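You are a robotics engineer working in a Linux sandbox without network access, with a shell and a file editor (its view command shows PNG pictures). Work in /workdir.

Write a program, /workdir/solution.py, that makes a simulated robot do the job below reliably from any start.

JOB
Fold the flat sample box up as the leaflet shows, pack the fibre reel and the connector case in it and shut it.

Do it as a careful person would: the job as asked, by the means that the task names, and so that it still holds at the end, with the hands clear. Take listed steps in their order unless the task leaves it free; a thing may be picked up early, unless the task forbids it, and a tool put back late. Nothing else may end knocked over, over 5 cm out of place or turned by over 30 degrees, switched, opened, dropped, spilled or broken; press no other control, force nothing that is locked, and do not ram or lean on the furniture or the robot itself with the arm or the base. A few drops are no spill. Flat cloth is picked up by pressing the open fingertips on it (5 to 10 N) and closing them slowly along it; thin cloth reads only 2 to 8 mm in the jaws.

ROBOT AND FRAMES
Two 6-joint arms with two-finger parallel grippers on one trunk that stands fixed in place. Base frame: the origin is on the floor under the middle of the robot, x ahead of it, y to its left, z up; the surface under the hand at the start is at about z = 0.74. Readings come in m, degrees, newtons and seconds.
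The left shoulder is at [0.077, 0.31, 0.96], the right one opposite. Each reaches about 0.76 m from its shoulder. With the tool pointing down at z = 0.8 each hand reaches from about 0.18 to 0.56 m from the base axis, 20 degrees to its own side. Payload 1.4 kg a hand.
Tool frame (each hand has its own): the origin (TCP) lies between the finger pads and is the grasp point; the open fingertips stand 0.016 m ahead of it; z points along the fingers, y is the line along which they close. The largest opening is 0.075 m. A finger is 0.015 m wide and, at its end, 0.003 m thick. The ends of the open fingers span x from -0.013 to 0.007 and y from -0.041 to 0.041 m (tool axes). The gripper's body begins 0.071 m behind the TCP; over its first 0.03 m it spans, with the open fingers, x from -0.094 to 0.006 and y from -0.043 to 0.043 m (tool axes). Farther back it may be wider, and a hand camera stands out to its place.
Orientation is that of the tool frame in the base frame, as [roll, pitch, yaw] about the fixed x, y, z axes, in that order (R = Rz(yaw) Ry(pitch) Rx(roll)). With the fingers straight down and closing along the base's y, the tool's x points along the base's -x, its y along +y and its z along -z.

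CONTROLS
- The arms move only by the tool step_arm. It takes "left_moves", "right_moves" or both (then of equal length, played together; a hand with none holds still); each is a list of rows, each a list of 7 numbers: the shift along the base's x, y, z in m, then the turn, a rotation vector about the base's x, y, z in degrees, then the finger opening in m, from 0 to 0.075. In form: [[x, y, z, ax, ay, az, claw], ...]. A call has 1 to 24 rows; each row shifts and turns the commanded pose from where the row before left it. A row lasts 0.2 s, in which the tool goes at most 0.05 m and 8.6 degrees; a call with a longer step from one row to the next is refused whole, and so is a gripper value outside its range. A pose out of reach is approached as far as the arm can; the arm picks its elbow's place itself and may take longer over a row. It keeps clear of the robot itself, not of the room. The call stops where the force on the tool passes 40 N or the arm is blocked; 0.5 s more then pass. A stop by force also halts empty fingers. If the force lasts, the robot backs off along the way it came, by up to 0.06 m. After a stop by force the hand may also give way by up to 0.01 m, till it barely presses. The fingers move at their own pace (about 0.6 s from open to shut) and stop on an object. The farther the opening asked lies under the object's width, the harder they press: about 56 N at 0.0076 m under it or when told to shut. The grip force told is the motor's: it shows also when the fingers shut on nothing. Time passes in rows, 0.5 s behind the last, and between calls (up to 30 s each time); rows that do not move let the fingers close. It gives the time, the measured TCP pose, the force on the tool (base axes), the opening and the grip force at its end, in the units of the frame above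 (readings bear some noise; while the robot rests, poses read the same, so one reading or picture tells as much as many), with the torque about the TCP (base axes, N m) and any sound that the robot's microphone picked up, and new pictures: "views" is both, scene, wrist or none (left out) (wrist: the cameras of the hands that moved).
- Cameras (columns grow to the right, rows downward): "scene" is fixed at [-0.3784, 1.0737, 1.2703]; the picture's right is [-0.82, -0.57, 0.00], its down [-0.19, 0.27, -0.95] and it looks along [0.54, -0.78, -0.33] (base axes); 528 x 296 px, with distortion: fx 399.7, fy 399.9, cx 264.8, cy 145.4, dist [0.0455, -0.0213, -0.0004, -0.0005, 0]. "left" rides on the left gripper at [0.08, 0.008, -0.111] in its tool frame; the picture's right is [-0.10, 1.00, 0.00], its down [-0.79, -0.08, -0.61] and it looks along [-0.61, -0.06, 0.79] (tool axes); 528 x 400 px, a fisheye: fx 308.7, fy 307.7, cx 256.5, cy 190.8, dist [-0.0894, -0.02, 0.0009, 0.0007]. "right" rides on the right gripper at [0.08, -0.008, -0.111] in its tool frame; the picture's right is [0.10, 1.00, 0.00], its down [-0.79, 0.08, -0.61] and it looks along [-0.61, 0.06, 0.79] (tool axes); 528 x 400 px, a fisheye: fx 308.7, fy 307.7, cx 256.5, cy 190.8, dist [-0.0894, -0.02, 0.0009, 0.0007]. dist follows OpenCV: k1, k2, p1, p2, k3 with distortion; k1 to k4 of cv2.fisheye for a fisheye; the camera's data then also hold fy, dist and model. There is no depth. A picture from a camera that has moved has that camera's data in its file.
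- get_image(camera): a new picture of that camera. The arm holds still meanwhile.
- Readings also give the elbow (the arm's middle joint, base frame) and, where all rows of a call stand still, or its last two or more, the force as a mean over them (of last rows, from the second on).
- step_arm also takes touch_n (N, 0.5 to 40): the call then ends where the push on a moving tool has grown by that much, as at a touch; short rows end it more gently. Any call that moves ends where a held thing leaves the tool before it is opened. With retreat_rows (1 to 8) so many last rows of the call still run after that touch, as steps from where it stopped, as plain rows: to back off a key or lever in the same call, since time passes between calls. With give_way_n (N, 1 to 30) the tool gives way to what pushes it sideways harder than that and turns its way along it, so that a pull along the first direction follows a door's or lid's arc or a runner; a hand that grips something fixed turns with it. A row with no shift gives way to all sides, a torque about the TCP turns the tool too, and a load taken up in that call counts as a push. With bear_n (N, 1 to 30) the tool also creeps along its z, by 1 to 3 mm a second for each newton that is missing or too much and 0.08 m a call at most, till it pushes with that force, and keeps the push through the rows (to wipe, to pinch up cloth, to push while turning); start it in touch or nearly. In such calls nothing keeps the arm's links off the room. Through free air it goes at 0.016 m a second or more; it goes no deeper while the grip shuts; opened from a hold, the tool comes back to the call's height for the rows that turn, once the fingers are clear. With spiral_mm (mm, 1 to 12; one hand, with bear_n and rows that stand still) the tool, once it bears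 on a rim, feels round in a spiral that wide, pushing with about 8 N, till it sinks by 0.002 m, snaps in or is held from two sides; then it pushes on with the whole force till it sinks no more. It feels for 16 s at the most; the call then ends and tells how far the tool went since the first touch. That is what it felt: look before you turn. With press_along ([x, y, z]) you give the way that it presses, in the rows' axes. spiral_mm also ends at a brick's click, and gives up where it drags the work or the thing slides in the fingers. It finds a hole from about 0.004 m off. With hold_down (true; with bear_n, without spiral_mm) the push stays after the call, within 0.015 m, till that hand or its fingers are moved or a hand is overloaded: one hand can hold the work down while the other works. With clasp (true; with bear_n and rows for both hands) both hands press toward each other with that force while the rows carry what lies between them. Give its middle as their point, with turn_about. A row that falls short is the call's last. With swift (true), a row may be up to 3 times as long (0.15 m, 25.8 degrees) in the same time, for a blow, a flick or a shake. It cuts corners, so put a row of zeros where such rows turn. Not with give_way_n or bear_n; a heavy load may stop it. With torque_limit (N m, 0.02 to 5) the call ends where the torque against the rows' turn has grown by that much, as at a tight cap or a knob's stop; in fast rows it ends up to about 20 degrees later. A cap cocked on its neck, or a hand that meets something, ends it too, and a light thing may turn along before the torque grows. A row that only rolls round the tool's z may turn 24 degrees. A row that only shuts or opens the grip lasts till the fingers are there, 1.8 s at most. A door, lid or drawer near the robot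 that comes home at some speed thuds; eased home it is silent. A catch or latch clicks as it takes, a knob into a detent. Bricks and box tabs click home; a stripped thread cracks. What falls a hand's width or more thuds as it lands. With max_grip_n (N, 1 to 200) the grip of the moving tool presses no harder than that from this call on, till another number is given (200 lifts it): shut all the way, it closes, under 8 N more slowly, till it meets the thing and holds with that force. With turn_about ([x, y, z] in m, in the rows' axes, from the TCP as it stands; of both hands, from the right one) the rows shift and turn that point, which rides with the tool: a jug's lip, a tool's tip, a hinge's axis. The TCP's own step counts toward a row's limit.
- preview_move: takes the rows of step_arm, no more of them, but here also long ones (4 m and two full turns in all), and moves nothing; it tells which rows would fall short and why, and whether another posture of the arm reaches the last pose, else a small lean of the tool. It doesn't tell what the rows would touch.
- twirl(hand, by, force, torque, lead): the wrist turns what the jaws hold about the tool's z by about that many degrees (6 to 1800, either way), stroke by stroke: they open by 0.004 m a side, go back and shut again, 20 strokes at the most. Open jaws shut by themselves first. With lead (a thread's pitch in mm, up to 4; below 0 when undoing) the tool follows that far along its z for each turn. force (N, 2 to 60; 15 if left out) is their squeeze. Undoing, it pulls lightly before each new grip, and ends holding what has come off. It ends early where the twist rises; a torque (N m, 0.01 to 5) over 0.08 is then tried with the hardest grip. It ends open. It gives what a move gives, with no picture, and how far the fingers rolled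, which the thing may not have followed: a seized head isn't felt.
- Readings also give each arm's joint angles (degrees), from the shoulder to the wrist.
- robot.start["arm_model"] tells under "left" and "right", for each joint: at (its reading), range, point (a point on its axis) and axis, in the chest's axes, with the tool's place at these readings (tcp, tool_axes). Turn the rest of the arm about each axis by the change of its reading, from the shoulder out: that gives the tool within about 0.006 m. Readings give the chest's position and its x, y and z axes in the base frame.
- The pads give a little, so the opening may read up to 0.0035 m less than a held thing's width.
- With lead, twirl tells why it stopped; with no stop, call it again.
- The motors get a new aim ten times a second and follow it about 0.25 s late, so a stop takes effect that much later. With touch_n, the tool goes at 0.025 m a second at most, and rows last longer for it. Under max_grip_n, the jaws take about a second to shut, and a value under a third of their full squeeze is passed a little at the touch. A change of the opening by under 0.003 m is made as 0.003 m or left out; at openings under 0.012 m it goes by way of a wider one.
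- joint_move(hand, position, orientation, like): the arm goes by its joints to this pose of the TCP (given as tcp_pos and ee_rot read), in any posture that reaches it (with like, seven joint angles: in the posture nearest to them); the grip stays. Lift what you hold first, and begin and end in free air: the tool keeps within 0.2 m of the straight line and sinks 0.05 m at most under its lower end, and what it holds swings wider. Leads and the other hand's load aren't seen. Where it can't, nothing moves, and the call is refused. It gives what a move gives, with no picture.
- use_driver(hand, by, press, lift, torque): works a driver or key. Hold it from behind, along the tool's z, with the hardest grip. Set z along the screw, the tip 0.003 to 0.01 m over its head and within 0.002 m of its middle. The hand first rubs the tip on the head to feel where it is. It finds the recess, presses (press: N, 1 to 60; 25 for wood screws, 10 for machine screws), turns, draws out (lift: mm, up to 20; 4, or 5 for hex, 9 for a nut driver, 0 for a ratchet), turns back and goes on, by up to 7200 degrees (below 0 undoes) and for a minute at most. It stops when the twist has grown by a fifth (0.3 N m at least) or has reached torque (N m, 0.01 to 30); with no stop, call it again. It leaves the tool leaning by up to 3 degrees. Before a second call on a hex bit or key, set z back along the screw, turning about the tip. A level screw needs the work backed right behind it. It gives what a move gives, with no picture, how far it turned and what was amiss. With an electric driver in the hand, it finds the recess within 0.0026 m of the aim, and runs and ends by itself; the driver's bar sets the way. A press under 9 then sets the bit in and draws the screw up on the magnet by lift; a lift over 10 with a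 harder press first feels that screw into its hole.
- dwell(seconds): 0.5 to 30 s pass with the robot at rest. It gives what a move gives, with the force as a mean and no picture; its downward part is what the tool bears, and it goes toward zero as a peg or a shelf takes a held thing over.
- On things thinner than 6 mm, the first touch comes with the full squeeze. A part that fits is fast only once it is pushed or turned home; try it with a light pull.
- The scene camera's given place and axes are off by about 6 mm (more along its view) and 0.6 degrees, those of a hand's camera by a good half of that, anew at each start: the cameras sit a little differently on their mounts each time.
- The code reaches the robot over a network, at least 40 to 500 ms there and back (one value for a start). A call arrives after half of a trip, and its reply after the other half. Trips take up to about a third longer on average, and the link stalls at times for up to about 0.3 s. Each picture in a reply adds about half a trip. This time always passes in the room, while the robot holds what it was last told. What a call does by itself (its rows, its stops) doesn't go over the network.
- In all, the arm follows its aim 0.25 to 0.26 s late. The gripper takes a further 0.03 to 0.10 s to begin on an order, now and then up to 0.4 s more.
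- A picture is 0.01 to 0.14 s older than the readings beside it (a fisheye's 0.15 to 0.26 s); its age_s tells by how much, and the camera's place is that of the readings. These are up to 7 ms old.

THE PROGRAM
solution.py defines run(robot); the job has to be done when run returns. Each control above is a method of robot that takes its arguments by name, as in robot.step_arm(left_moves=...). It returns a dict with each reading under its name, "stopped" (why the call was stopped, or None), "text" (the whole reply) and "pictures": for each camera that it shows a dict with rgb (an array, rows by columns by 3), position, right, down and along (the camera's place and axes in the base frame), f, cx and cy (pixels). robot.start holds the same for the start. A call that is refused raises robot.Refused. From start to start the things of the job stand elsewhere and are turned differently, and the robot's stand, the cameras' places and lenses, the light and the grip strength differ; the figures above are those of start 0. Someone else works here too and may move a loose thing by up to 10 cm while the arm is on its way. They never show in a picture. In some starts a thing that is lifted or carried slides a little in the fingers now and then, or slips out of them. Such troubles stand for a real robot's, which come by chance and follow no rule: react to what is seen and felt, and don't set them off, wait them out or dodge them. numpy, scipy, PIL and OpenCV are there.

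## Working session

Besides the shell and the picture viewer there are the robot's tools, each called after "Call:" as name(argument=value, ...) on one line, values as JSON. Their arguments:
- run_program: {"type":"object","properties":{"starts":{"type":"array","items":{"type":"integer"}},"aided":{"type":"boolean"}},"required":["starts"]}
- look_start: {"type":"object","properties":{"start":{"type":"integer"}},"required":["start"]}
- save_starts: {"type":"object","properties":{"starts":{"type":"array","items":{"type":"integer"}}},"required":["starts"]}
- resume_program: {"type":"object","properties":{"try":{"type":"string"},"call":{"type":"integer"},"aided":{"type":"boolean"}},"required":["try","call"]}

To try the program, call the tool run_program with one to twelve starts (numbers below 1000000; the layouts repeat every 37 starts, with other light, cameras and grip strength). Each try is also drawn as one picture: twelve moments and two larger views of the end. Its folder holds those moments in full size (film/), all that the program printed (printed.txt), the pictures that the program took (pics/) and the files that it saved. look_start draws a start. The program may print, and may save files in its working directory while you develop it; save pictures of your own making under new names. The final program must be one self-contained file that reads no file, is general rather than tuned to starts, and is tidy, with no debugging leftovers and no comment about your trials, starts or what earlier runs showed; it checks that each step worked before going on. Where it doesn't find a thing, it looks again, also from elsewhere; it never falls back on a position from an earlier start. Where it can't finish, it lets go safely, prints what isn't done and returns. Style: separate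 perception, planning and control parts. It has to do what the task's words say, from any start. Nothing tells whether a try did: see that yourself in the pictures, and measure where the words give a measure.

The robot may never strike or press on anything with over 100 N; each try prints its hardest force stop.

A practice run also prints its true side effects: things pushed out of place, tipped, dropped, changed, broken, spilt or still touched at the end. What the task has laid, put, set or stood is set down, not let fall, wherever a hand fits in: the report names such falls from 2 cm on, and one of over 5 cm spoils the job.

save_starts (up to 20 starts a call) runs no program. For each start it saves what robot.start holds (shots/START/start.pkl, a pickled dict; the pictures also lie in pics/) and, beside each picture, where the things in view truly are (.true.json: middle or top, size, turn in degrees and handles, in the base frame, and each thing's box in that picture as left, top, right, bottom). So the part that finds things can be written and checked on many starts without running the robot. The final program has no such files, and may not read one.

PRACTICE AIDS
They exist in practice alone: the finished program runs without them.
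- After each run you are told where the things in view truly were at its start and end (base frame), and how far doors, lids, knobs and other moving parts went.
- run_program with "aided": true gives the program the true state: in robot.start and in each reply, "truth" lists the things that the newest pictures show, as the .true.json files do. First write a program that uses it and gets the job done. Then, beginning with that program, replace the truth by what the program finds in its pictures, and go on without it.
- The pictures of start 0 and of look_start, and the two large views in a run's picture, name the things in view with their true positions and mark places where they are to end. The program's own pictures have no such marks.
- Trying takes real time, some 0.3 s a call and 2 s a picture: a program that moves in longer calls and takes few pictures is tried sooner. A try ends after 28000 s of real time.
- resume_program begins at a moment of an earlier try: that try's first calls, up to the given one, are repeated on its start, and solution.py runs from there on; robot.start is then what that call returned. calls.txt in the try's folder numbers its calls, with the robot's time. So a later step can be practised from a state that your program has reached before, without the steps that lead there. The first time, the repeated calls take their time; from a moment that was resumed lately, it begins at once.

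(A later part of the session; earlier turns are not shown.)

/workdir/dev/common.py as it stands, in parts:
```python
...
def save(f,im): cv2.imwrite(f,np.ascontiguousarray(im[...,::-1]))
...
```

```bash
cd /workdir; (TIGHT=0.012 NP=1 nohup python3 dev/paper.py 0 7 23 26 24 6 15 3 2 1 13 16 28 33 31 > /tmp/p1.txt 2>&1 &); cat src/00_head.py src/10_arm.py src/15_hull.py src/40_cal.py; sed -n '76,179p' src/30_see.py
```

```text
"""Fold the flat sample box, pack the fibre reel and the connector case, and shut the lid.

Parts: geometry, models of the arm and of the box, perception, calibration, control,
planning, and the job itself. Lengths are in metres, poses are 4x4 matrices.
"""
import math
import re
from contextlib import contextmanager, suppress
from copy import copy
from functools import partial, reduce
from itertools import product

import cv2
import numpy as np
from scipy.ndimage import map_coordinates, maximum_filter1d
from scipy.optimize import least_squares
from scipy.spatial import ConvexHull
from scipy.spatial.distance import cdist
from scipy.spatial.transform import Rotation

HANDS = ("left", "right")
TABLE_Z = 0.74
UP = np.array([0.0, 0.0, 1.0])
IDENTITY = np.eye(4)
inv = np.linalg.inv
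norm = np.linalg.norm


class Trouble(Exception):
    """A step of the job could not be done."""


# ---------------------------------------------------------------------------
# Geometry
# ---------------------------------------------------------------------------

def turn(axis, angle):
    """Rotation matrix about a unit axis, angle in radians."""
    x, y, z = map(float, axis)
    c, s = math.cos(angle), math.sin(angle)
    t = 1 - c
    return np.array([[t * x * x + c, t * x * y - s * z, t * x * z + s * y],
                     [t * x * y + s * z, t * y * y + c, t * y * z - s * x],
                     [t * x * z - s * y, t * y * z + s * x, t * z * z + c]])


def cross(a, b):
    return np.array([a[1] * b[2] - a[2] * b[1], a[2] * b[0] - a[0] * b[2], a[0] * b[1] - a[1] * b[0]])


def rx(degrees):
    return turn((1, 0, 0), math.radians(degrees))


def ry(degrees):
    return turn((0, 1, 0), math.radians(degrees))


def rz(degrees):
    return turn((0, 0, 1), math.radians(degrees))


def frame(position=(0, 0, 0), rotation=np.eye(3)):
    pose = IDENTITY.copy()
    pose[:3, :3] = rotation
    pose[:3, 3] = position
    return pose


def hinge(point, axis, angle):
    """Motion that turns about the line through point along axis."""
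    rotation = turn(axis, angle)
    return frame(np.asarray(point) - rotation @ point, rotation)


def apply(pose, points):
    return np.asarray(points, float) @ pose[:3, :3].T + pose[:3, 3]


def from_vector(v):
    """Pose from a shift and a rotation vector."""
    angle = norm(v[3:6])
    return frame(v[:3], turn(np.asarray(v[3:6]) / angle, angle) if angle > 1e-12 else np.eye(3))


def rotation_vector(rotation):
    return Rotation.from_matrix(rotation[:3, :3]).as_rotvec()


def to_vector(pose):
    return np.r_[pose[:3, 3], rotation_vector(pose)]


def blend(a, b, t):
    """Pose at the share t of the straight way from a to b."""
    swing = from_vector(np.r_[0, 0, 0, t * rotation_vector(b[:3, :3] @ a[:3, :3].T)])
    return frame(a[:3, 3] + t * (b[:3, 3] - a[:3, 3]), swing[:3, :3] @ a[:3, :3])


def on_table(x, y, yaw):
    return frame((x, y, TABLE_Z), turn((0, 0, 1), yaw))


def heading(pose):
    return np.arctan2(pose[1, 0], pose[0, 0])


def wrap(angle):
    return (angle + np.pi) % (2 * np.pi) - np.pi


def spread_out(points, step):
    """Points along a polyline, at most a step apart in every coordinate."""
    legs = [np.linspace(a, b, int(abs(b - a).max() / step) + 2)[1:] for a, b in zip(points, points[1:])]
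    return np.concatenate([points[:1], *legs])


# ---------------------------------------------------------------------------
# Model of the arm (given for the left one; the right one is its mirror image)
# ---------------------------------------------------------------------------

JOINT_AXES = np.array([[0, 0, -1], [0, 1, 0], [0, 1, 0], [0, 1, 0], [-1, 0, 0], [0, 1, 0]], float)
JOINT_POINTS = np.array([[0.06, 0.3, 0.92], [0.08, 0.3, 0.96], [0.08, 0.3, 1.224],
                         [0.02, 0.3, 1.469], [0.02, 0.3, 1.543], [0.02, 0.3, 1.543]])
TWISTS = np.array([(hinge(point, axis, np.pi / 2) - hinge(point, axis, -np.pi / 2)) / 2 for point, axis in zip(JOINT_POINTS, JOINT_AXES)])
JOINT_RANGES = np.radians([[-148, 173], [-88, 118], [2, 175], [-88, 88], [2, 178], [-118, 118]])
TOOL_AT_ZERO = frame((0.064, 0.1337, 1.543), rx(90))
MIRROR = np.diag([1.0, -1.0, 1.0, 1.0])
JOINT_STIFFNESS = np.array([80.0, 80, 80, 10, 10, 10])
GEAR_PLAY = np.radians([0.25, 0.1, 0.04, 0.12, 0.2, 0.25])
TIP = 0.016
OPEN = 0.075


def sided(hand, pose):
    return pose if hand == "left" else MIRROR @ pose @ MIRROR


def link_motions(q):
    """Motion of each link from its place at zero angles."""
    motions = IDENTITY + np.sin(q)[:, None, None] * TWISTS + (1 - np.cos(q))[:, None, None] * TWISTS @ TWISTS
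    for i in range(1, 6):
        motions[i] = motions[i - 1] @ motions[i]
    return motions


def forward(hand, q):
    return sided(hand, link_motions(q)[-1] @ TOOL_AT_ZERO)


def jacobian(hand, q):
    """Shift of the TCP and turn of the tool for each joint, as a 6x6 matrix."""
    motions = link_motions(q)
    tcp = (motions[-1] @ TOOL_AT_ZERO)[:3, 3]
    axes = np.einsum("nij,nj->in", motions[:, :3, :3], JOINT_AXES)
    levers = (tcp - motions[:, :3, 3]).T - np.einsum("nij,nj->in", motions[:, :3, :3], JOINT_POINTS)
    return np.vstack([cross(axes, levers), axes]) * np.array((1,) * 6 if hand == "left" else (1, -1, 1, -1, 1, -1))[:, None]


def inverse(hand, pose):
    """Joint angles for a tool pose, or None if it is too far away."""
    pose = sided(hand, pose)
    x, _, z, tcp = pose[:3].T
    wrist = tcp - 0.044 * x - 0.1663 * z - (0.06, 0.3, 0.96)
    azimuth = math.atan2(wrist[1], wrist[0])
    out = np.array([math.cos(azimuth), math.sin(azimuth), 0])
    pitch = math.atan2(z @ out, z[2]) % (2 * np.pi)
    reach, height = wrist @ out - 0.02 - 0.074 * math.sin(pitch), wrist[2] - 0.074 * math.cos(pitch)
    upper, fore = 0.264, math.hypot(0.06, 0.245)
    cosine = (reach ** 2 + height ** 2 - upper ** 2 - fore ** 2) / (2 * upper * fore)
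    if abs(cosine) > 1:
        return None
    bend = math.acos(cosine)
    shoulder = math.atan2(reach, height) - math.atan2(fore * math.sin(bend), upper + fore * cosine)
    elbow = bend + math.atan2(0.06, 0.245)
    swing = math.acos(max(-1, min(1, z[0] * out[1] - z[1] * out[0])))
    q = np.array([-azimuth, shoulder, elbow, pitch - shoulder - elbow, swing, 0.0])
    q[5] = -heading(forward("left", q).T[:3, :3] @ pose[:3, :3])
    return q


def friction_band(q):
    """How far each motor's aim leads its joint in a slow move; the shoulder's grows with its load."""
    lever = np.array([0.264, 0.139, 0.08]) @ np.sin(np.cumsum(q[1:4]) - (0, 0.24, 0))
    return np.radians([0.4, 0.53 + 3.4 * lever, 0.84, 0.74, 0.77, 0.78])


def strain_for(hand, q, wrench):
    """How far the motors' aims must lead for a wrench, and the share of it that they may give:
    a command that lies too far from the arm makes the robot take it as blocked."""
    motion = jacobian(hand, q)
    strain = motion.T @ wrench / JOINT_STIFFNESS
    share = 1 / max(1, norm(motion[:3] @ strain) / 0.104, np.degrees(abs(strain[:3]).max()) / 4.4)
    return share * strain, share


def stiffness(hand, q, direction):
    """Force for each metre that the TCP is held back along a direction."""
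    motion = jacobian(hand, q)[:3]
    return direction @ inv(motion / JOINT_STIFFNESS @ motion.T + 0.0003 * np.eye(3)) @ direction


def joint_room(q):
    """Least distance of any joint from its end, in degrees; negative if out of reach."""
    if q is None:
        return -90.0
    stretch = (q[2] - np.radians(22)) / 2.4
    return np.degrees(min((q - JOINT_RANGES[:, 0]).min(), (JOINT_RANGES[:, 1] - q).min(), stretch))


class ArmModel:
    """Where the tool truly is for given motor angles: a shifted base and joint zeros."""

    SPREAD = np.r_[0.012, 0.008, 0.006, 0.005, 0.008, 0.002, np.radians([0.4, 0.5, 0.5, 2.5, 2, 2.5])]

    def __init__(self, hand, errors=np.zeros(12)):
        self.hand, self.errors = hand, errors
        foot = sided(hand, frame(JOINT_POINTS[0]))
        self.base = foot @ from_vector(errors[:6]) @ inv(foot)

    def tool(self, q):
        return self.base @ forward(self.hand, q + self.errors[6:])

    def joints(self, pose):
        q = inverse(self.hand, inv(self.base) @ pose)
        return None if q is None else q - self.errors[6:]

    def hull(self, q, width):
        return carried(self.base, hull(self.hand, q + self.errors[6:], width))


def _balls(a, b, radius, count):
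    return [(*point, radius) for point in np.linspace(a, b, count)]


FINGER_BALLS = np.array(
    _balls((-0.002, 0.001, 0.012), (0.003, 0.001, 0.012), 0.004, 2)
    + _balls((-0.011, 0.002, 0.001), (0.002, 0.002, 0.001), 0.005, 2)
    + _balls((-0.022, 0.003, -0.014), (0, 0.003, -0.014), 0.007, 3)
    + _balls((-0.036, 0.008, -0.033), (-0.003, 0.008, -0.033), 0.010, 3)
    + _balls((-0.05, 0.013, -0.052), (-0.005, 0.013, -0.052), 0.012, 3))
CAMERA_BALLS = np.array([(0.093, 0, -0.126, 0.028)] + _balls((0, 0, -0.125), (0.055, 0, -0.125), 0.01, 3))
PALM_BALLS = np.array([(x, y, -0.076, 0.021) for x in (-0.078, -0.044, -0.01) for y in (-0.029, 0, 0.029)]
                      + _balls((-0.044, 0, -0.11), (-0.044, 0, -0.18), 0.034, 4))
LINK_BALLS = {
    1: np.array(_balls(JOINT_POINTS[1] + (0, 0, 0.08), JOINT_POINTS[2], 0.044, 5)),
    2: np.array(_balls(JOINT_POINTS[2] + (-0.05, 0, 0.02), JOINT_POINTS[3], 0.038, 7)
                + _balls(JOINT_POINTS[3] - (0, 0.015, 0), JOINT_POINTS[3] + (0, 0.015, 0), 0.038, 2)
                + [(*(JOINT_POINTS[2] + (-0.03, -0.045, 0.062)), 0.038)]),
    3: np.array(_balls(JOINT_POINTS[4] + (0.012, 0, 0), JOINT_POINTS[4] - (0.055, 0, 0), 0.036, 3)
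                + [(*(JOINT_POINTS[4] - (0.025, 0, 0.035)), 0.032)]),
}
FINGERS = slice(0, 2 * len(FINGER_BALLS))
BULK = slice(FINGERS.stop, None)
CAMERA = slice(FINGERS.stop, FINGERS.stop + 1)
GUARDED = slice(FINGERS.stop + len(CAMERA_BALLS), None)
LINKS = slice(GUARDED.start + len(PALM_BALLS), None)
# parts of two arms that the robot itself keeps apart, and by how much
GUARDS = ((GUARDED, GUARDED, 0.02), (CAMERA, LINKS, 0.012), (LINKS, CAMERA, 0.012))
BODY_BLOCKS = np.array([[(-0.09, -0.435, 0.79), (0.162, 0.435, 0.865)],
                        [(-0.08, -0.08, 0), (0.08, 0.08, 0.79)],
                        [(-0.09, -0.04, 0.86), (0, 0.04, 2)]])


def carried(pose, balls):
    return np.concatenate([apply(pose, balls[:, :3]), balls[:, 3:]], axis=1)


def hull(hand, q, width):
    """Balls (x, y, z, radius) that fill an arm: fingers, camera, palm, then the links."""
    motions = link_motions(q)
    finger = FINGER_BALLS + (0, width / 2, 0, 0)
    tool = np.concatenate([finger, finger * (1, -1, 1, 1), CAMERA_BALLS, PALM_BALLS])
    balls = np.concatenate([carried(motions[-1] @ TOOL_AT_ZERO, tool)]
                           + [carried(motions[link], own) for link, own in LINK_BALLS.items()])
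    return balls if hand == "left" else balls * (1, -1, 1, 1)


def gap_between(a, b):
    a, b = a.reshape(-1, 4), b.reshape(-1, 4)
    return (cdist(a[:, :3], b[:, :3]) - a[:, 3:] - b[:, 3]).min()


def gap_to_block(balls, low, high):
    beyond = np.maximum(low - balls[:, :3], balls[:, :3] - high)
    return (np.sqrt((np.maximum(beyond, 0) ** 2).sum(-1)) + np.minimum(beyond.max(-1), 0) - balls[:, 3]).min()


# ---------------------------------------------------------------------------
# Calibration: the blank is the target from which both arms learn their errors
# ---------------------------------------------------------------------------

class Calibration:
    """Sightings of the blank by the hand cameras, and the arm errors that explain them."""

    def __init__(self):
        self.mounts = {}
        self.begin(IDENTITY)

    def begin(self, pose):
        """Start afresh, with the blank at about this pose."""
        self.models = {hand: ArmModel(hand) for hand in HANDS}
        self.place, self.sightings = pose, []

    def add(self, hand, q, camera_in_blank, weight):
        self.sightings.append((hand, q, inv(camera_in_blank), weight))
        self.solve()

    def solve(self):
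        """Fit the errors of both arms and the place of the blank; returns the worst misfit."""
        def unpack(x):
            return {hand: ArmModel(hand, x[12 * i:12 * i + 12]) for i, hand in enumerate(HANDS)}, on_table(*x[24:])

        def misfit(x):
            models, place = unpack(x)
            blank = inv(place)
            errors = [weight @ to_vector(blank @ models[hand].tool(q) @ self.mounts[hand] @ view)
                      for hand, q, view, weight in self.sightings]
            return np.concatenate(errors + [x[:24] / np.tile(ArmModel.SPREAD, 2), (x - start)[24:]])

        start = np.r_[self.models["left"].errors, self.models["right"].errors, self.place[:2, 3], heading(self.place)]
        fit = least_squares(misfit, start, loss="soft_l1", f_scale=2, x_scale=0.002, max_nfev=15)
        self.models, self.place = unpack(fit.x)
        return abs(fit.fun[:6 * len(self.sightings)]).max()



    def on_plane(self, pixels, height):
        rays = self.rays(pixels) @ self.pose[:3, :3].T
        eye = self.pose[:3, 3]
        return eye + rays * ((height - eye[2]) / np.minimum(rays[..., 2], -1e-3))[..., None]

    def shows(self, pixels, margin=4):
        rows, columns = self.grey.shape
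        inside = (pixels > margin).all(-1) & (pixels < (columns - margin, rows - margin)).all(-1)
        if self.data["model"] == "fisheye":
            inside &= norm((pixels - self.centre) / self.focal, axis=-1) < 0.86
        return inside

    @staticmethod
    def sample(image, pixels):
        return map_coordinates(image, [pixels[..., 1], pixels[..., 0]], order=1, mode="nearest")


def along_segments(segments, step=0.004, trim=0.003):
    """Points along segments, with the segments' directions."""
    points, directions = [], []
    for a, b in segments:
        a, b = np.asarray(a, float), np.asarray(b, float)
        length = norm(b - a)
        if length > 2 * trim:
            for distance in np.linspace(trim, length - trim, max(2, int(length / step))):
                points.append(a + (b - a) * distance / length)
                directions.append((b - a) / length)
    return np.array(points), np.array(directions)


def search_across(picture, image, view, points, directions, reach, kind, least):
    """Look across projected model lines for a falling edge or a dark line.

    Returns the pixels found, the normals along which they were sought and a mask of hits.
    """
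    pixels = picture.project(apply(view, points))
    tangents = picture.project(apply(view, points + 0.0005 * directions)) - pixels
    tangents /= norm(tangents, axis=1, keepdims=True) + 1e-12
    normals = tangents[:, ::-1] * (-1, 1)
    half = 10 if kind == "line" else 5
    offsets = np.arange(-4 * reach - half, 4 * reach + half + 1) / 4
    probes = pixels[:, None] + normals[:, None] * offsets[:, None]
    profile = sum(picture.sample(image, probes + side * tangents[:, None]) for side in (-1.2, 0, 1.2)) / 3
    before, after = profile[:, :-2 * half], profile[:, 2 * half:]
    score = (before + after) / 2 - profile[:, half:-half] if kind == "line" else before - after
    best, peak = score.argmax(1), score.max(1)
    hit = picture.shows(pixels) & (peak > least) & (best > 0) & (best < score.shape[1] - 1)
    weight = np.clip(score - 0.7 * peak[:, None], 0, None)
    weight *= abs(np.arange(score.shape[1]) - best[:, None]) < 7
    shift = (weight * offsets[half:-half]).sum(1) / (weight.sum(1) + 1e-12)
    return pixels + normals * shift[:, None], normals, hit


FINGER_OUTLINE = np.array([[7.08, 21.64, -48.11], [6.76, 7.28, -12.74], [6.71, 2.47, 14.7],
                           [5.95, 0, 14.46], [-4.3, 0, 14.42], [-17.4, 0, -0.38],
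                           [-36.35, 1.17, -22.04]]) / 1000


def find_camera_mount(pictures, nominal):
    """Pose of a hand's camera in its tool frame, from the outline of the open fingers."""
    segments = []
    for side in (1, -1):
        corners = ((FINGER_OUTLINE + (0, OPEN / 2, 0)) * (1, side, 1))[::-side]
        segments += zip(corners[:-1], corners[1:])
    points, directions = along_segments(segments, 0.003, 0.001)
    change = np.zeros(6)

    def view(x):
        return inv(nominal @ from_vector(x))

    for reach in (22, 8, 3):
        found = [search_across(p, p.grey, view(change), points, directions, reach, "edge", 0.08)
                 for p in pictures]

        def misfit(x):
            pixels = pictures[0].project(apply(view(x), points))
            errors = [((pixels - seen) * normals).sum(1) * hit for seen, normals, hit in found]
            return np.r_[np.concatenate(errors) * 10 / reach, x[:3] / 0.005, x[3:] / 0.006]

        change = least_squares(misfit, change, loss="soft_l1", x_scale=0.001).x
    return nominal @ from_vector(change)


def _blank_lines():
    """The flat blank's outer edge and its creases, as points with directions."""
    half = [(0, -168), (29, -168), (31, -170.8), (63, -170.8), (65, -168), (81.3, -168),
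            (83.5, -129), (89.5, -129), (117, -129), (127.5, -107), (127.5, -74), (129.5, -73),
            (129.5, 73), (127.5, 74), (127.5, 103), (117, 124), (89.5, 124), (85, 125.5),
            (92, 129), (102, 138), (110.5, 149.5), (117.2, 163), (117.2, 243.5), (83, 255.7),
            (82.2, 262), (78.5, 262.6), (65, 297.5), (0, 297.5)]
    ring = np.array([(x, y, 3) for x, y in half + [(-x, y) for x, y in half[-2:0:-1]]]) / 1000
    creases = [((-0.078, y), (0.078, y)) for y in (HALF_Y, LID_Y, FLAP_Y)]
    for s in (1, -1):
        creases += [((s * HALF_X, -0.07), (s * HALF_X, 0.07)), ((s * WING_X, 0.13), (s * WING_X, 0.25))]
        creases += [((s * 0.092, y), (s * 0.125, y)) for y in (-EAR_Y, EAR_Y)]
    creases = [[(*end, CARD) for end in crease] for crease in creases]
    return ring, along_segments(zip(ring, np.roll(ring, -1, 0))), along_segments(creases)


BLANK_RING, BLANK_EDGE, BLANK_CREASES = _blank_lines()


def plan_view(pictures, mask, middle, span, cell, height):
```

```bash
cd /workdir; cat > /tmp/d.py <<'EOF'
import glob,numpy as np
from PIL import Image
fs=sorted(glob.glob('runs/096_start27/pics/*_left.png'))[:12];print([f[-12:-9] for f in fs])
ims=[np.array(Image.open(f).convert('RGB').resize((352,267))) for f in fs]
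Image.fromarray(np.vstack([np.hstack(ims[i:i+4]) for i in (0,4,8)])).save('/tmp/s27.png')
EOF
python3 /tmp/d.py
```

```text
['000', '002', '007', '009', '012', '014', '018', '023', '027', '029', '032', '038']
```

View /tmp/s27.png

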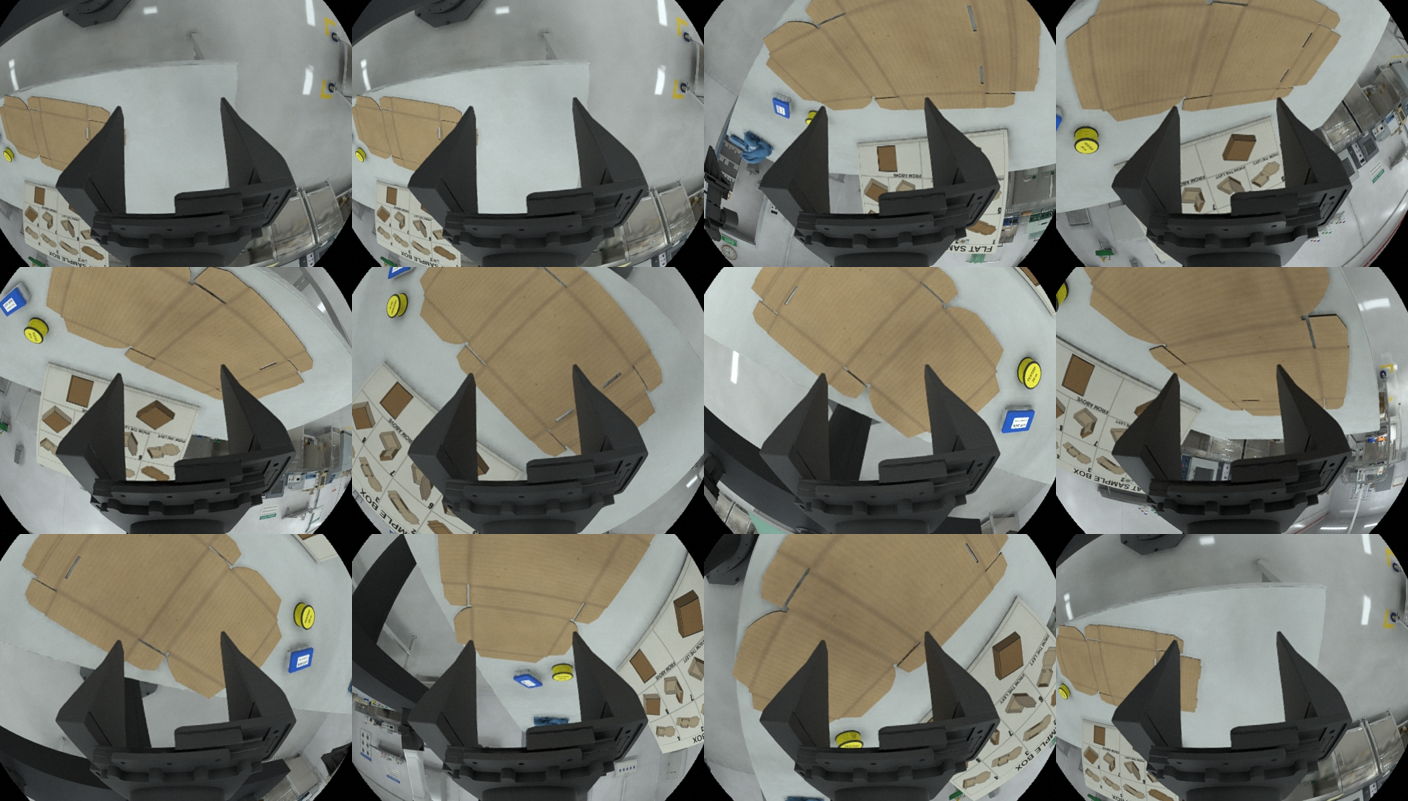

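```bash
cd /workdir; cat /tmp/p1.txt | tail -40; ps aux | grep paper | head; wc -l src/*.py
```

```text
agent     6976  0.0  0.0   4320  2600 ?        S    08:54   0:00 grep paper
   117 src/00_head.py
   114 src/10_arm.py
    57 src/15_hull.py
   162 src/20_box.py
   324 src/30_see.py
   257 src/35_track.py
    38 src/40_cal.py
   272 src/50_ctl.py
   261 src/60_plan.py
   507 src/62_ways.py
   335 src/64_steps.py
   459 src/70_act.py
   148 src/75_look.py
   287 src/80_job.py
  3338 total
```

```bash
cd /workdir; cat src/75_look.py; cat src/40_cal.py; grep -n "def search_blank" -A60 src/30_see.py
```

```text
# ---------------------------------------------------------------------------
# Looking: the cameras go where they see, and the planner's beliefs follow
# ---------------------------------------------------------------------------

class Lookout:
    def __init__(self, worker):
        self.worker, self.rig, self.planner = worker, worker.rig, worker.planner
        self.pictures, self.latched, self.unseen = [], {}, None

    def look_at(self, focus, groups, hands=HANDS, distances=(0.16, 0.21), avoid=(), enough=0.45):
        """Bring a free hand to a good view of groups of points, away from some earlier ones, and take a picture."""
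        worker, rig = self.worker, self.rig
        stances = list(product(range(0, 360, 45), (0, 20, -15), [0], distances))

        def merit(hand, q):
            camera = rig.camera(hand, q)
            return (0.6 * np.mean([self.planner.box.shows(points, camera) for points in groups])
                    - 0.05 * abs(q - rig.servos[hand].aim).max() - 0.3 * camera[2, 3]
                    - sum(2 * max(0, 0.18 - norm(camera[:3, 3] - seen.pose[:3, 3])) for seen in avoid))

        for _ in range(2):
            views = [(share + merit(hand, q), share, hand, goal) for hand in hands if not (worker.hold and worker.hold.hand == hand)
                     for share, goal, q in self.planner.viewpoints(hand, focus, groups, stances)]
            _, share, hand, goal = max(views, key=lambda view: view[0], default=(0, 0, None, None))
            if share > enough or not self.clear_the_view(hand):
                break
        if hand is None:
            return rig.look(hands[-1])
        worker.go(hand, goal)
        return rig.look(hand)

    def clear_the_view(self, looking):
        return any([self.worker.retire(hand) for hand in HANDS if hand != looking])

    def look_around(self, x, y, hand):
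        """A picture of the table about a place, from high up."""
        points = np.array(list(product(x + np.linspace(-0.12, 0.12, 5), y + np.linspace(-0.2, 0.2, 7), [TABLE_Z])))
        return self.look_at(np.array([x, y, TABLE_Z]), [points], [hand], (0.2, 0.25))

    def survey(self):
        """Find the blank, calibrate both arms by it, and find the leaflet and the table's edge."""
        rig, planner, scene = self.rig, self.planner, self.rig.look_from_afar()
        self.pictures = [rig.look(hand) for hand in HANDS]
        edge = find_edge(self.pictures + [rig.first_pictures[hand] for hand in HANDS])[0]
        planner.room = Room(edge, frame((-0.03, 0, 0)) @ find_leaflet([scene])[0])
        for place in ((0.4, 0.25, "left"), (0.4, -0.1, "right"), (0.4, 0.05, "left"), None):
            pose, score = search_blank(self.pictures + [scene])
            if score > 0.5:
                break
            if place is None:
                raise Trouble("the flat box is not to be seen")
            self.pictures.append(self.look_around(*place))
        planner.box = Box(pose)
        rig.calibration.begin(pose)
        postures = {hand: [] for hand in HANDS}
        for hand, count in (("left", 5), ("right", 6), ("left", 1)):
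            self.worker.retire(other(hand))
            self.calibrate(hand, count, postures[hand])
        self.worker.note("sights", len(rig.calibration.sightings), 10 * rig.calibration.solve())
        if rig.calibration.solve() > 16:
            raise Trouble("the flat box has been moved")
        planner.box = Box(rig.calibration.place)
        self.pictures.append(self.look_around(0.42, -0.3, "right"))
        for picture in self.pictures:
            picture.pose = rig.camera(picture.hand, picture.joints)
        leaflet, score = find_leaflet(self.pictures, frame((0.03, 0, 0)) @ planner.room.leaflet)
        self.worker.note("leaflet", 1000 * planner.room.leaflet[:2, 3], 1000 * leaflet[:2, 3], 100 * score)
        planner.room = Room(find_edge(self.pictures)[0], leaflet if score > 0.03 else planner.room.leaflet)

    def calibrate(self, hand, count, taken):
        """Look at the blank from postures that differ as much as can be from those taken so far."""
        rig, calibration, fitted = self.rig, self.rig.calibration, 0
        stances = list(product(range(0, 360, 30), (-12, 10, 28), (-18, 0, 18), (0.11, 0.18)))
        nearest = np.clip(apply(inv(calibration.place), (0.39, 0.02, TABLE_Z))[1], -0.06, 0.19)
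        views = [view for y in (nearest, 0.6 * nearest + 0.025) for view in self.planner.viewpoints(
            hand, apply(calibration.place, (0, y, 0)), [apply(calibration.place, BLANK_EDGE[0][::5])], stances)]
        views = [view for view in views if view[0] > 0.55 * max(view[0] for view in views) and view[2][2] > np.radians(48)]
        for _ in range((count + 4) * bool(views)):
            _, goal, q = max(views, key=lambda view: view[0] * min(
                [norm((view[2] - seen) * (1.5, 1.5, 1.5, 1, 1, 0.5)) for seen in taken] or [1 / (1 + norm(view[2] - rig.servos[hand].aim))]))
            taken.append(q)
            self.worker.go(hand, goal)
            picture = rig.look(hand)
            self.pictures.append(picture)
            fit = fit_blank(picture, search_blank([picture], calibration.place)[0])
            if fit is not None:
                calibration.add(hand, picture.joints, *fit)
                fitted += 1
            if fitted == count:
                break
        if 2 * fitted < count:
            raise Trouble(f"the {hand} camera cannot make out the flat box")

    def observe(self, folds=(), name=None, pose=None, rocked=False):
        """Bring the belief about the box up to date after a move that should have given it some folds or a pose.

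        One panel, by default the first of the folds, is looked at above all. A doubtful fit gets more views."""
        planner, folds, pictures = self.planner, dict(folds), []
        name = name or next(iter(folds), None)
        before, worked = self.unseen or (planner.box, [])
        self.unseen = before, [*worked, *folds]
        planner.box = planner.box.at(planner.box.pose if pose is None else pose).folded({**self.latched, **folds})
        tracker = Tracker(before, planner.box, self.unseen[1], rocked, self.latched)
        if not rocked:
            self.worker.let_go()
        for least in (0.72, 0.62, 0.5):
            box = planner.box
            groups = [box.corners()] + ([box.outline(name)] if name else [])
            focus = np.mean([box.middle()] + [group.mean(0) for group in groups[1:] * 2], axis=0)
            pictures.append(self.look_at(focus, groups, avoid=pictures, enough=0.3 if rocked else 0.7))
            fit = tracker.fit(pictures[-1])
            self.worker.note("fit", 100 * fit.quality(), name and 100 * fit.quality(name), fit.doubts.get(name))
            if fit.quality() > 0.4:
                planner.box, self.unseen = fit.box, None
            sure = name not in folds or len(pictures) > 1 or fit.doubts[name] < 3.5 and fit.quality(name) > 0.5
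            if fit.quality() > least and sure:
                return
        if self.unseen:
            raise Trouble("the box is not to be made out")

    def check(self, item, hand):
        """Look at an item from where a hand is, or else search for it; tells whether it was seen from there."""
        pose, score = find_item(item, [self.rig.look(hand)])
        if score > 0.5:
            item.seen_at(pose)
        else:
            self.locate(item)
        return score > 0.5

    def seat(self, move):
        """Where the hand's camera sees the item of a transfer in the fingers."""
        held = Item(move.item.name, self.rig.tool(move.hand) @ inv(move.grasp))
        return find_held(held, self.rig.look(move.hand))

    def locate(self, item, pictures=()):
        """Find an item in some pictures or else in new ones: where it was or seems to be, and then anywhere."""
        pictures = list(pictures)
        pose, score = find_item(item, pictures, True) if pictures else (item.pose, 0)
        x, y = (pose if score > 0.3 else item.pose)[:2, 3]
        for place in ((min(x, 0.55), y, "right"), (0.42, -0.3, "right"), (0.45, -0.05, "right"), (0.42, 0.1, "left")):
            if score > 0.5:
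                break
            pictures.append(self.look_around(*place))
            pose, score = max((find_item(item, seen, True) for seen in (pictures, pictures[-1:])), key=lambda found: found[1])
        if score < 0.35:
            raise Trouble(f"the {item.name} is not to be seen")
        item.seen_at(pose)

# ---------------------------------------------------------------------------
# Calibration: the blank is the target from which both arms learn their errors
# ---------------------------------------------------------------------------

class Calibration:
    """Sightings of the blank by the hand cameras, and the arm errors that explain them."""

    def __init__(self):
        self.mounts = {}
        self.begin(IDENTITY)

    def begin(self, pose):
        """Start afresh, with the blank at about this pose."""
        self.models = {hand: ArmModel(hand) for hand in HANDS}
        self.place, self.sightings = pose, []

    def add(self, hand, q, camera_in_blank, weight):
        self.sightings.append((hand, q, inv(camera_in_blank), weight))
        self.solve()

    def solve(self):
        """Fit the errors of both arms and the place of the blank; returns the worst misfit."""
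        def unpack(x):
            return {hand: ArmModel(hand, x[12 * i:12 * i + 12]) for i, hand in enumerate(HANDS)}, on_table(*x[24:])

        def misfit(x):
            models, place = unpack(x)
            blank = inv(place)
            errors = [weight @ to_vector(blank @ models[hand].tool(q) @ self.mounts[hand] @ view)
                      for hand, q, view, weight in self.sightings]
            return np.concatenate(errors + [x[:24] / np.tile(ArmModel.SPREAD, 2), (x - start)[24:]])

        start = np.r_[self.models["left"].errors, self.models["right"].errors, self.place[:2, 3], heading(self.place)]
        fit = least_squares(misfit, start, loss="soft_l1", f_scale=2, x_scale=0.002, max_nfev=15)
        self.models, self.place = unpack(fit.x)
        return abs(fit.fun[:6 * len(self.sightings)]).max()


216:def search_blank(pictures, near=None):
217-    """Rough pose of the flat blank, anywhere or near a guess, and how well it fits (0 to 1)."""
218-    if near is None:
219-        middle, span, yaws = (0.45, 0.15), 0.68, np.radians(np.arange(0, 360, 3))
220-    else:
221-        middle, span, yaws = near[:2, 3], 0.41, heading(near) + np.radians(np.arange(-12, 13, 1.5))
222-    return match_shape(plan_view(pictures, "card", middle, span, 0.004, TABLE_Z + CARD), 0.004, BLANK_RING[:, :2], yaws, 0.035)
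223-
224-
225-def find_item(item, pictures, anywhere=False):
226-    """Pose of an item by the colour of its top, near where it was or anywhere, and how well it fits (0 to 1)."""
227-    if item.name == "reel":
228-        angles = np.radians(np.arange(0, 360, 10))
229-        outline, label, yaws = 0.0255 * np.c_[np.cos(angles), np.sin(angles)], None, [0]
230-    else:
231-        outline = item.size[:2] / 2 * np.array([(1, 1), (-1, 1), (-1, -1), (1, -1)])
232-        label, yaws = 0.68 * outline, np.radians(np.arange(0, 180, 6))
233-    top = item.pose[2, 3] + item.size[2] - 0.002
234-    middle, span = ((0.45, -0.1), 0.55) if anywhere else (item.pose[:2, 3], 0.19)
235-    pose, _ = match_shape(plan_view(pictures, item.colour, middle, span, 0.003, top), 0.003, outline, yaws, 0.018, label)
236-    yaws = heading(pose) + np.radians(np.arange(-6, 7, 1.5) if len(yaws) > 1 else yaws)
237-    pose, score = match_shape(plan_view(pictures, item.colour, pose[:2, 3], 0.068, 0.001, top), 0.001, outline, yaws, 0.008, label)
238-    return frame((0, 0, item.pose[2, 3] - TABLE_Z)) @ pose, score
239-
240-
241-def find_held(item, picture):
242-    """The middle of what shows of an item about its pose, in m across the camera's view."""
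243-    near = np.zeros(picture.grey.shape, np.uint8)
244-    for column, row in picture.pixels(item.balls(item.pose)[:, :3]):
245-        cv2.circle(near, (int(column), int(row)), 65, 1, -1)
246-    pixels = np.argwhere(near & getattr(picture, item.colour))[:, ::-1]
247-    return pixels.sum(0) / max(len(pixels), 1) / picture.focal * norm(item.pose[:3, 3] - picture.pose[:3, 3])
248-
249-
250-def find_leaflet(pictures, near=None):
251-    """Pose of the foot of the leaflet, which leans back and shows ten brown drawings, and how well they fit."""
252-    drawings = [(u, v, 0.045) for v in (0.222, 0.14) for u in (-0.15, -0.05, 0.05, 0.15)] + [(u, 0.055, 0.07) for u in (-0.1, 0.1)]
253-    sheet = np.array([[(u + du * wide, v + dv) for du, dv in ((0, 0), (1, 0.035), (-1, 0.035), (1, -0.035), (-1, -0.035))]
254-                      for u, v, wide in drawings])
255-    points = np.stack([0.454 * sheet[..., 1], sheet[..., 0], 0.891 * sheet[..., 1]], -1)
256-    middle, spans, step = ((0.65, 0.1), (0.17, 0.4), 0.01) if near is None else (near[:2, 3], (0.07, 0.07), 0.005)
257-    places = np.array(list(product(*(np.arange(m - s, m + s, step) for m, s in zip(middle, spans)), [0])))
258-    maps = [cv2.GaussianBlur(picture.warmth, (0, 0), 0.008 * picture.focal[0] / norm(picture.pose[:2, 3] - middle))
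259-            for picture in pictures]
260-    best = (None, -1)
261-    for yaw in np.radians(np.arange(-36, 37, 4)):
262-        scores = 0
263-        for picture, image in zip(pictures, maps):
264-            pixels = picture.pixels(apply(on_table(0, 0, yaw), points) + places[:, None, None])
265-            warmth = picture.sample(image, pixels)
266-            contrast = np.clip(warmth[..., 0] - warmth[..., 1:].mean(-1), 0, 0.2) * (warmth[..., 1:].max(-1) < 0.09)
267-            scores += np.sqrt(contrast * picture.shows(pixels).all(-1)).mean(-1) / len(pictures)
268-        if scores.max() > best[1]:
269-            best = on_table(*places[scores.argmax(), :2], yaw), scores.max()
270-    return best
271-
272-
273-def find_edge(pictures):
274-    """Pose on the table's near edge, x pointing onto the table: the line along which the brightness changes most."""
275-    across, along = np.arange(0.08, 0.42, 0.003), np.arange(-0.45, 0.45, 0.015)
276-    grid = np.stack(np.meshgrid(across, along, [0], indexing="ij"), -1)[:, :, 0]
```

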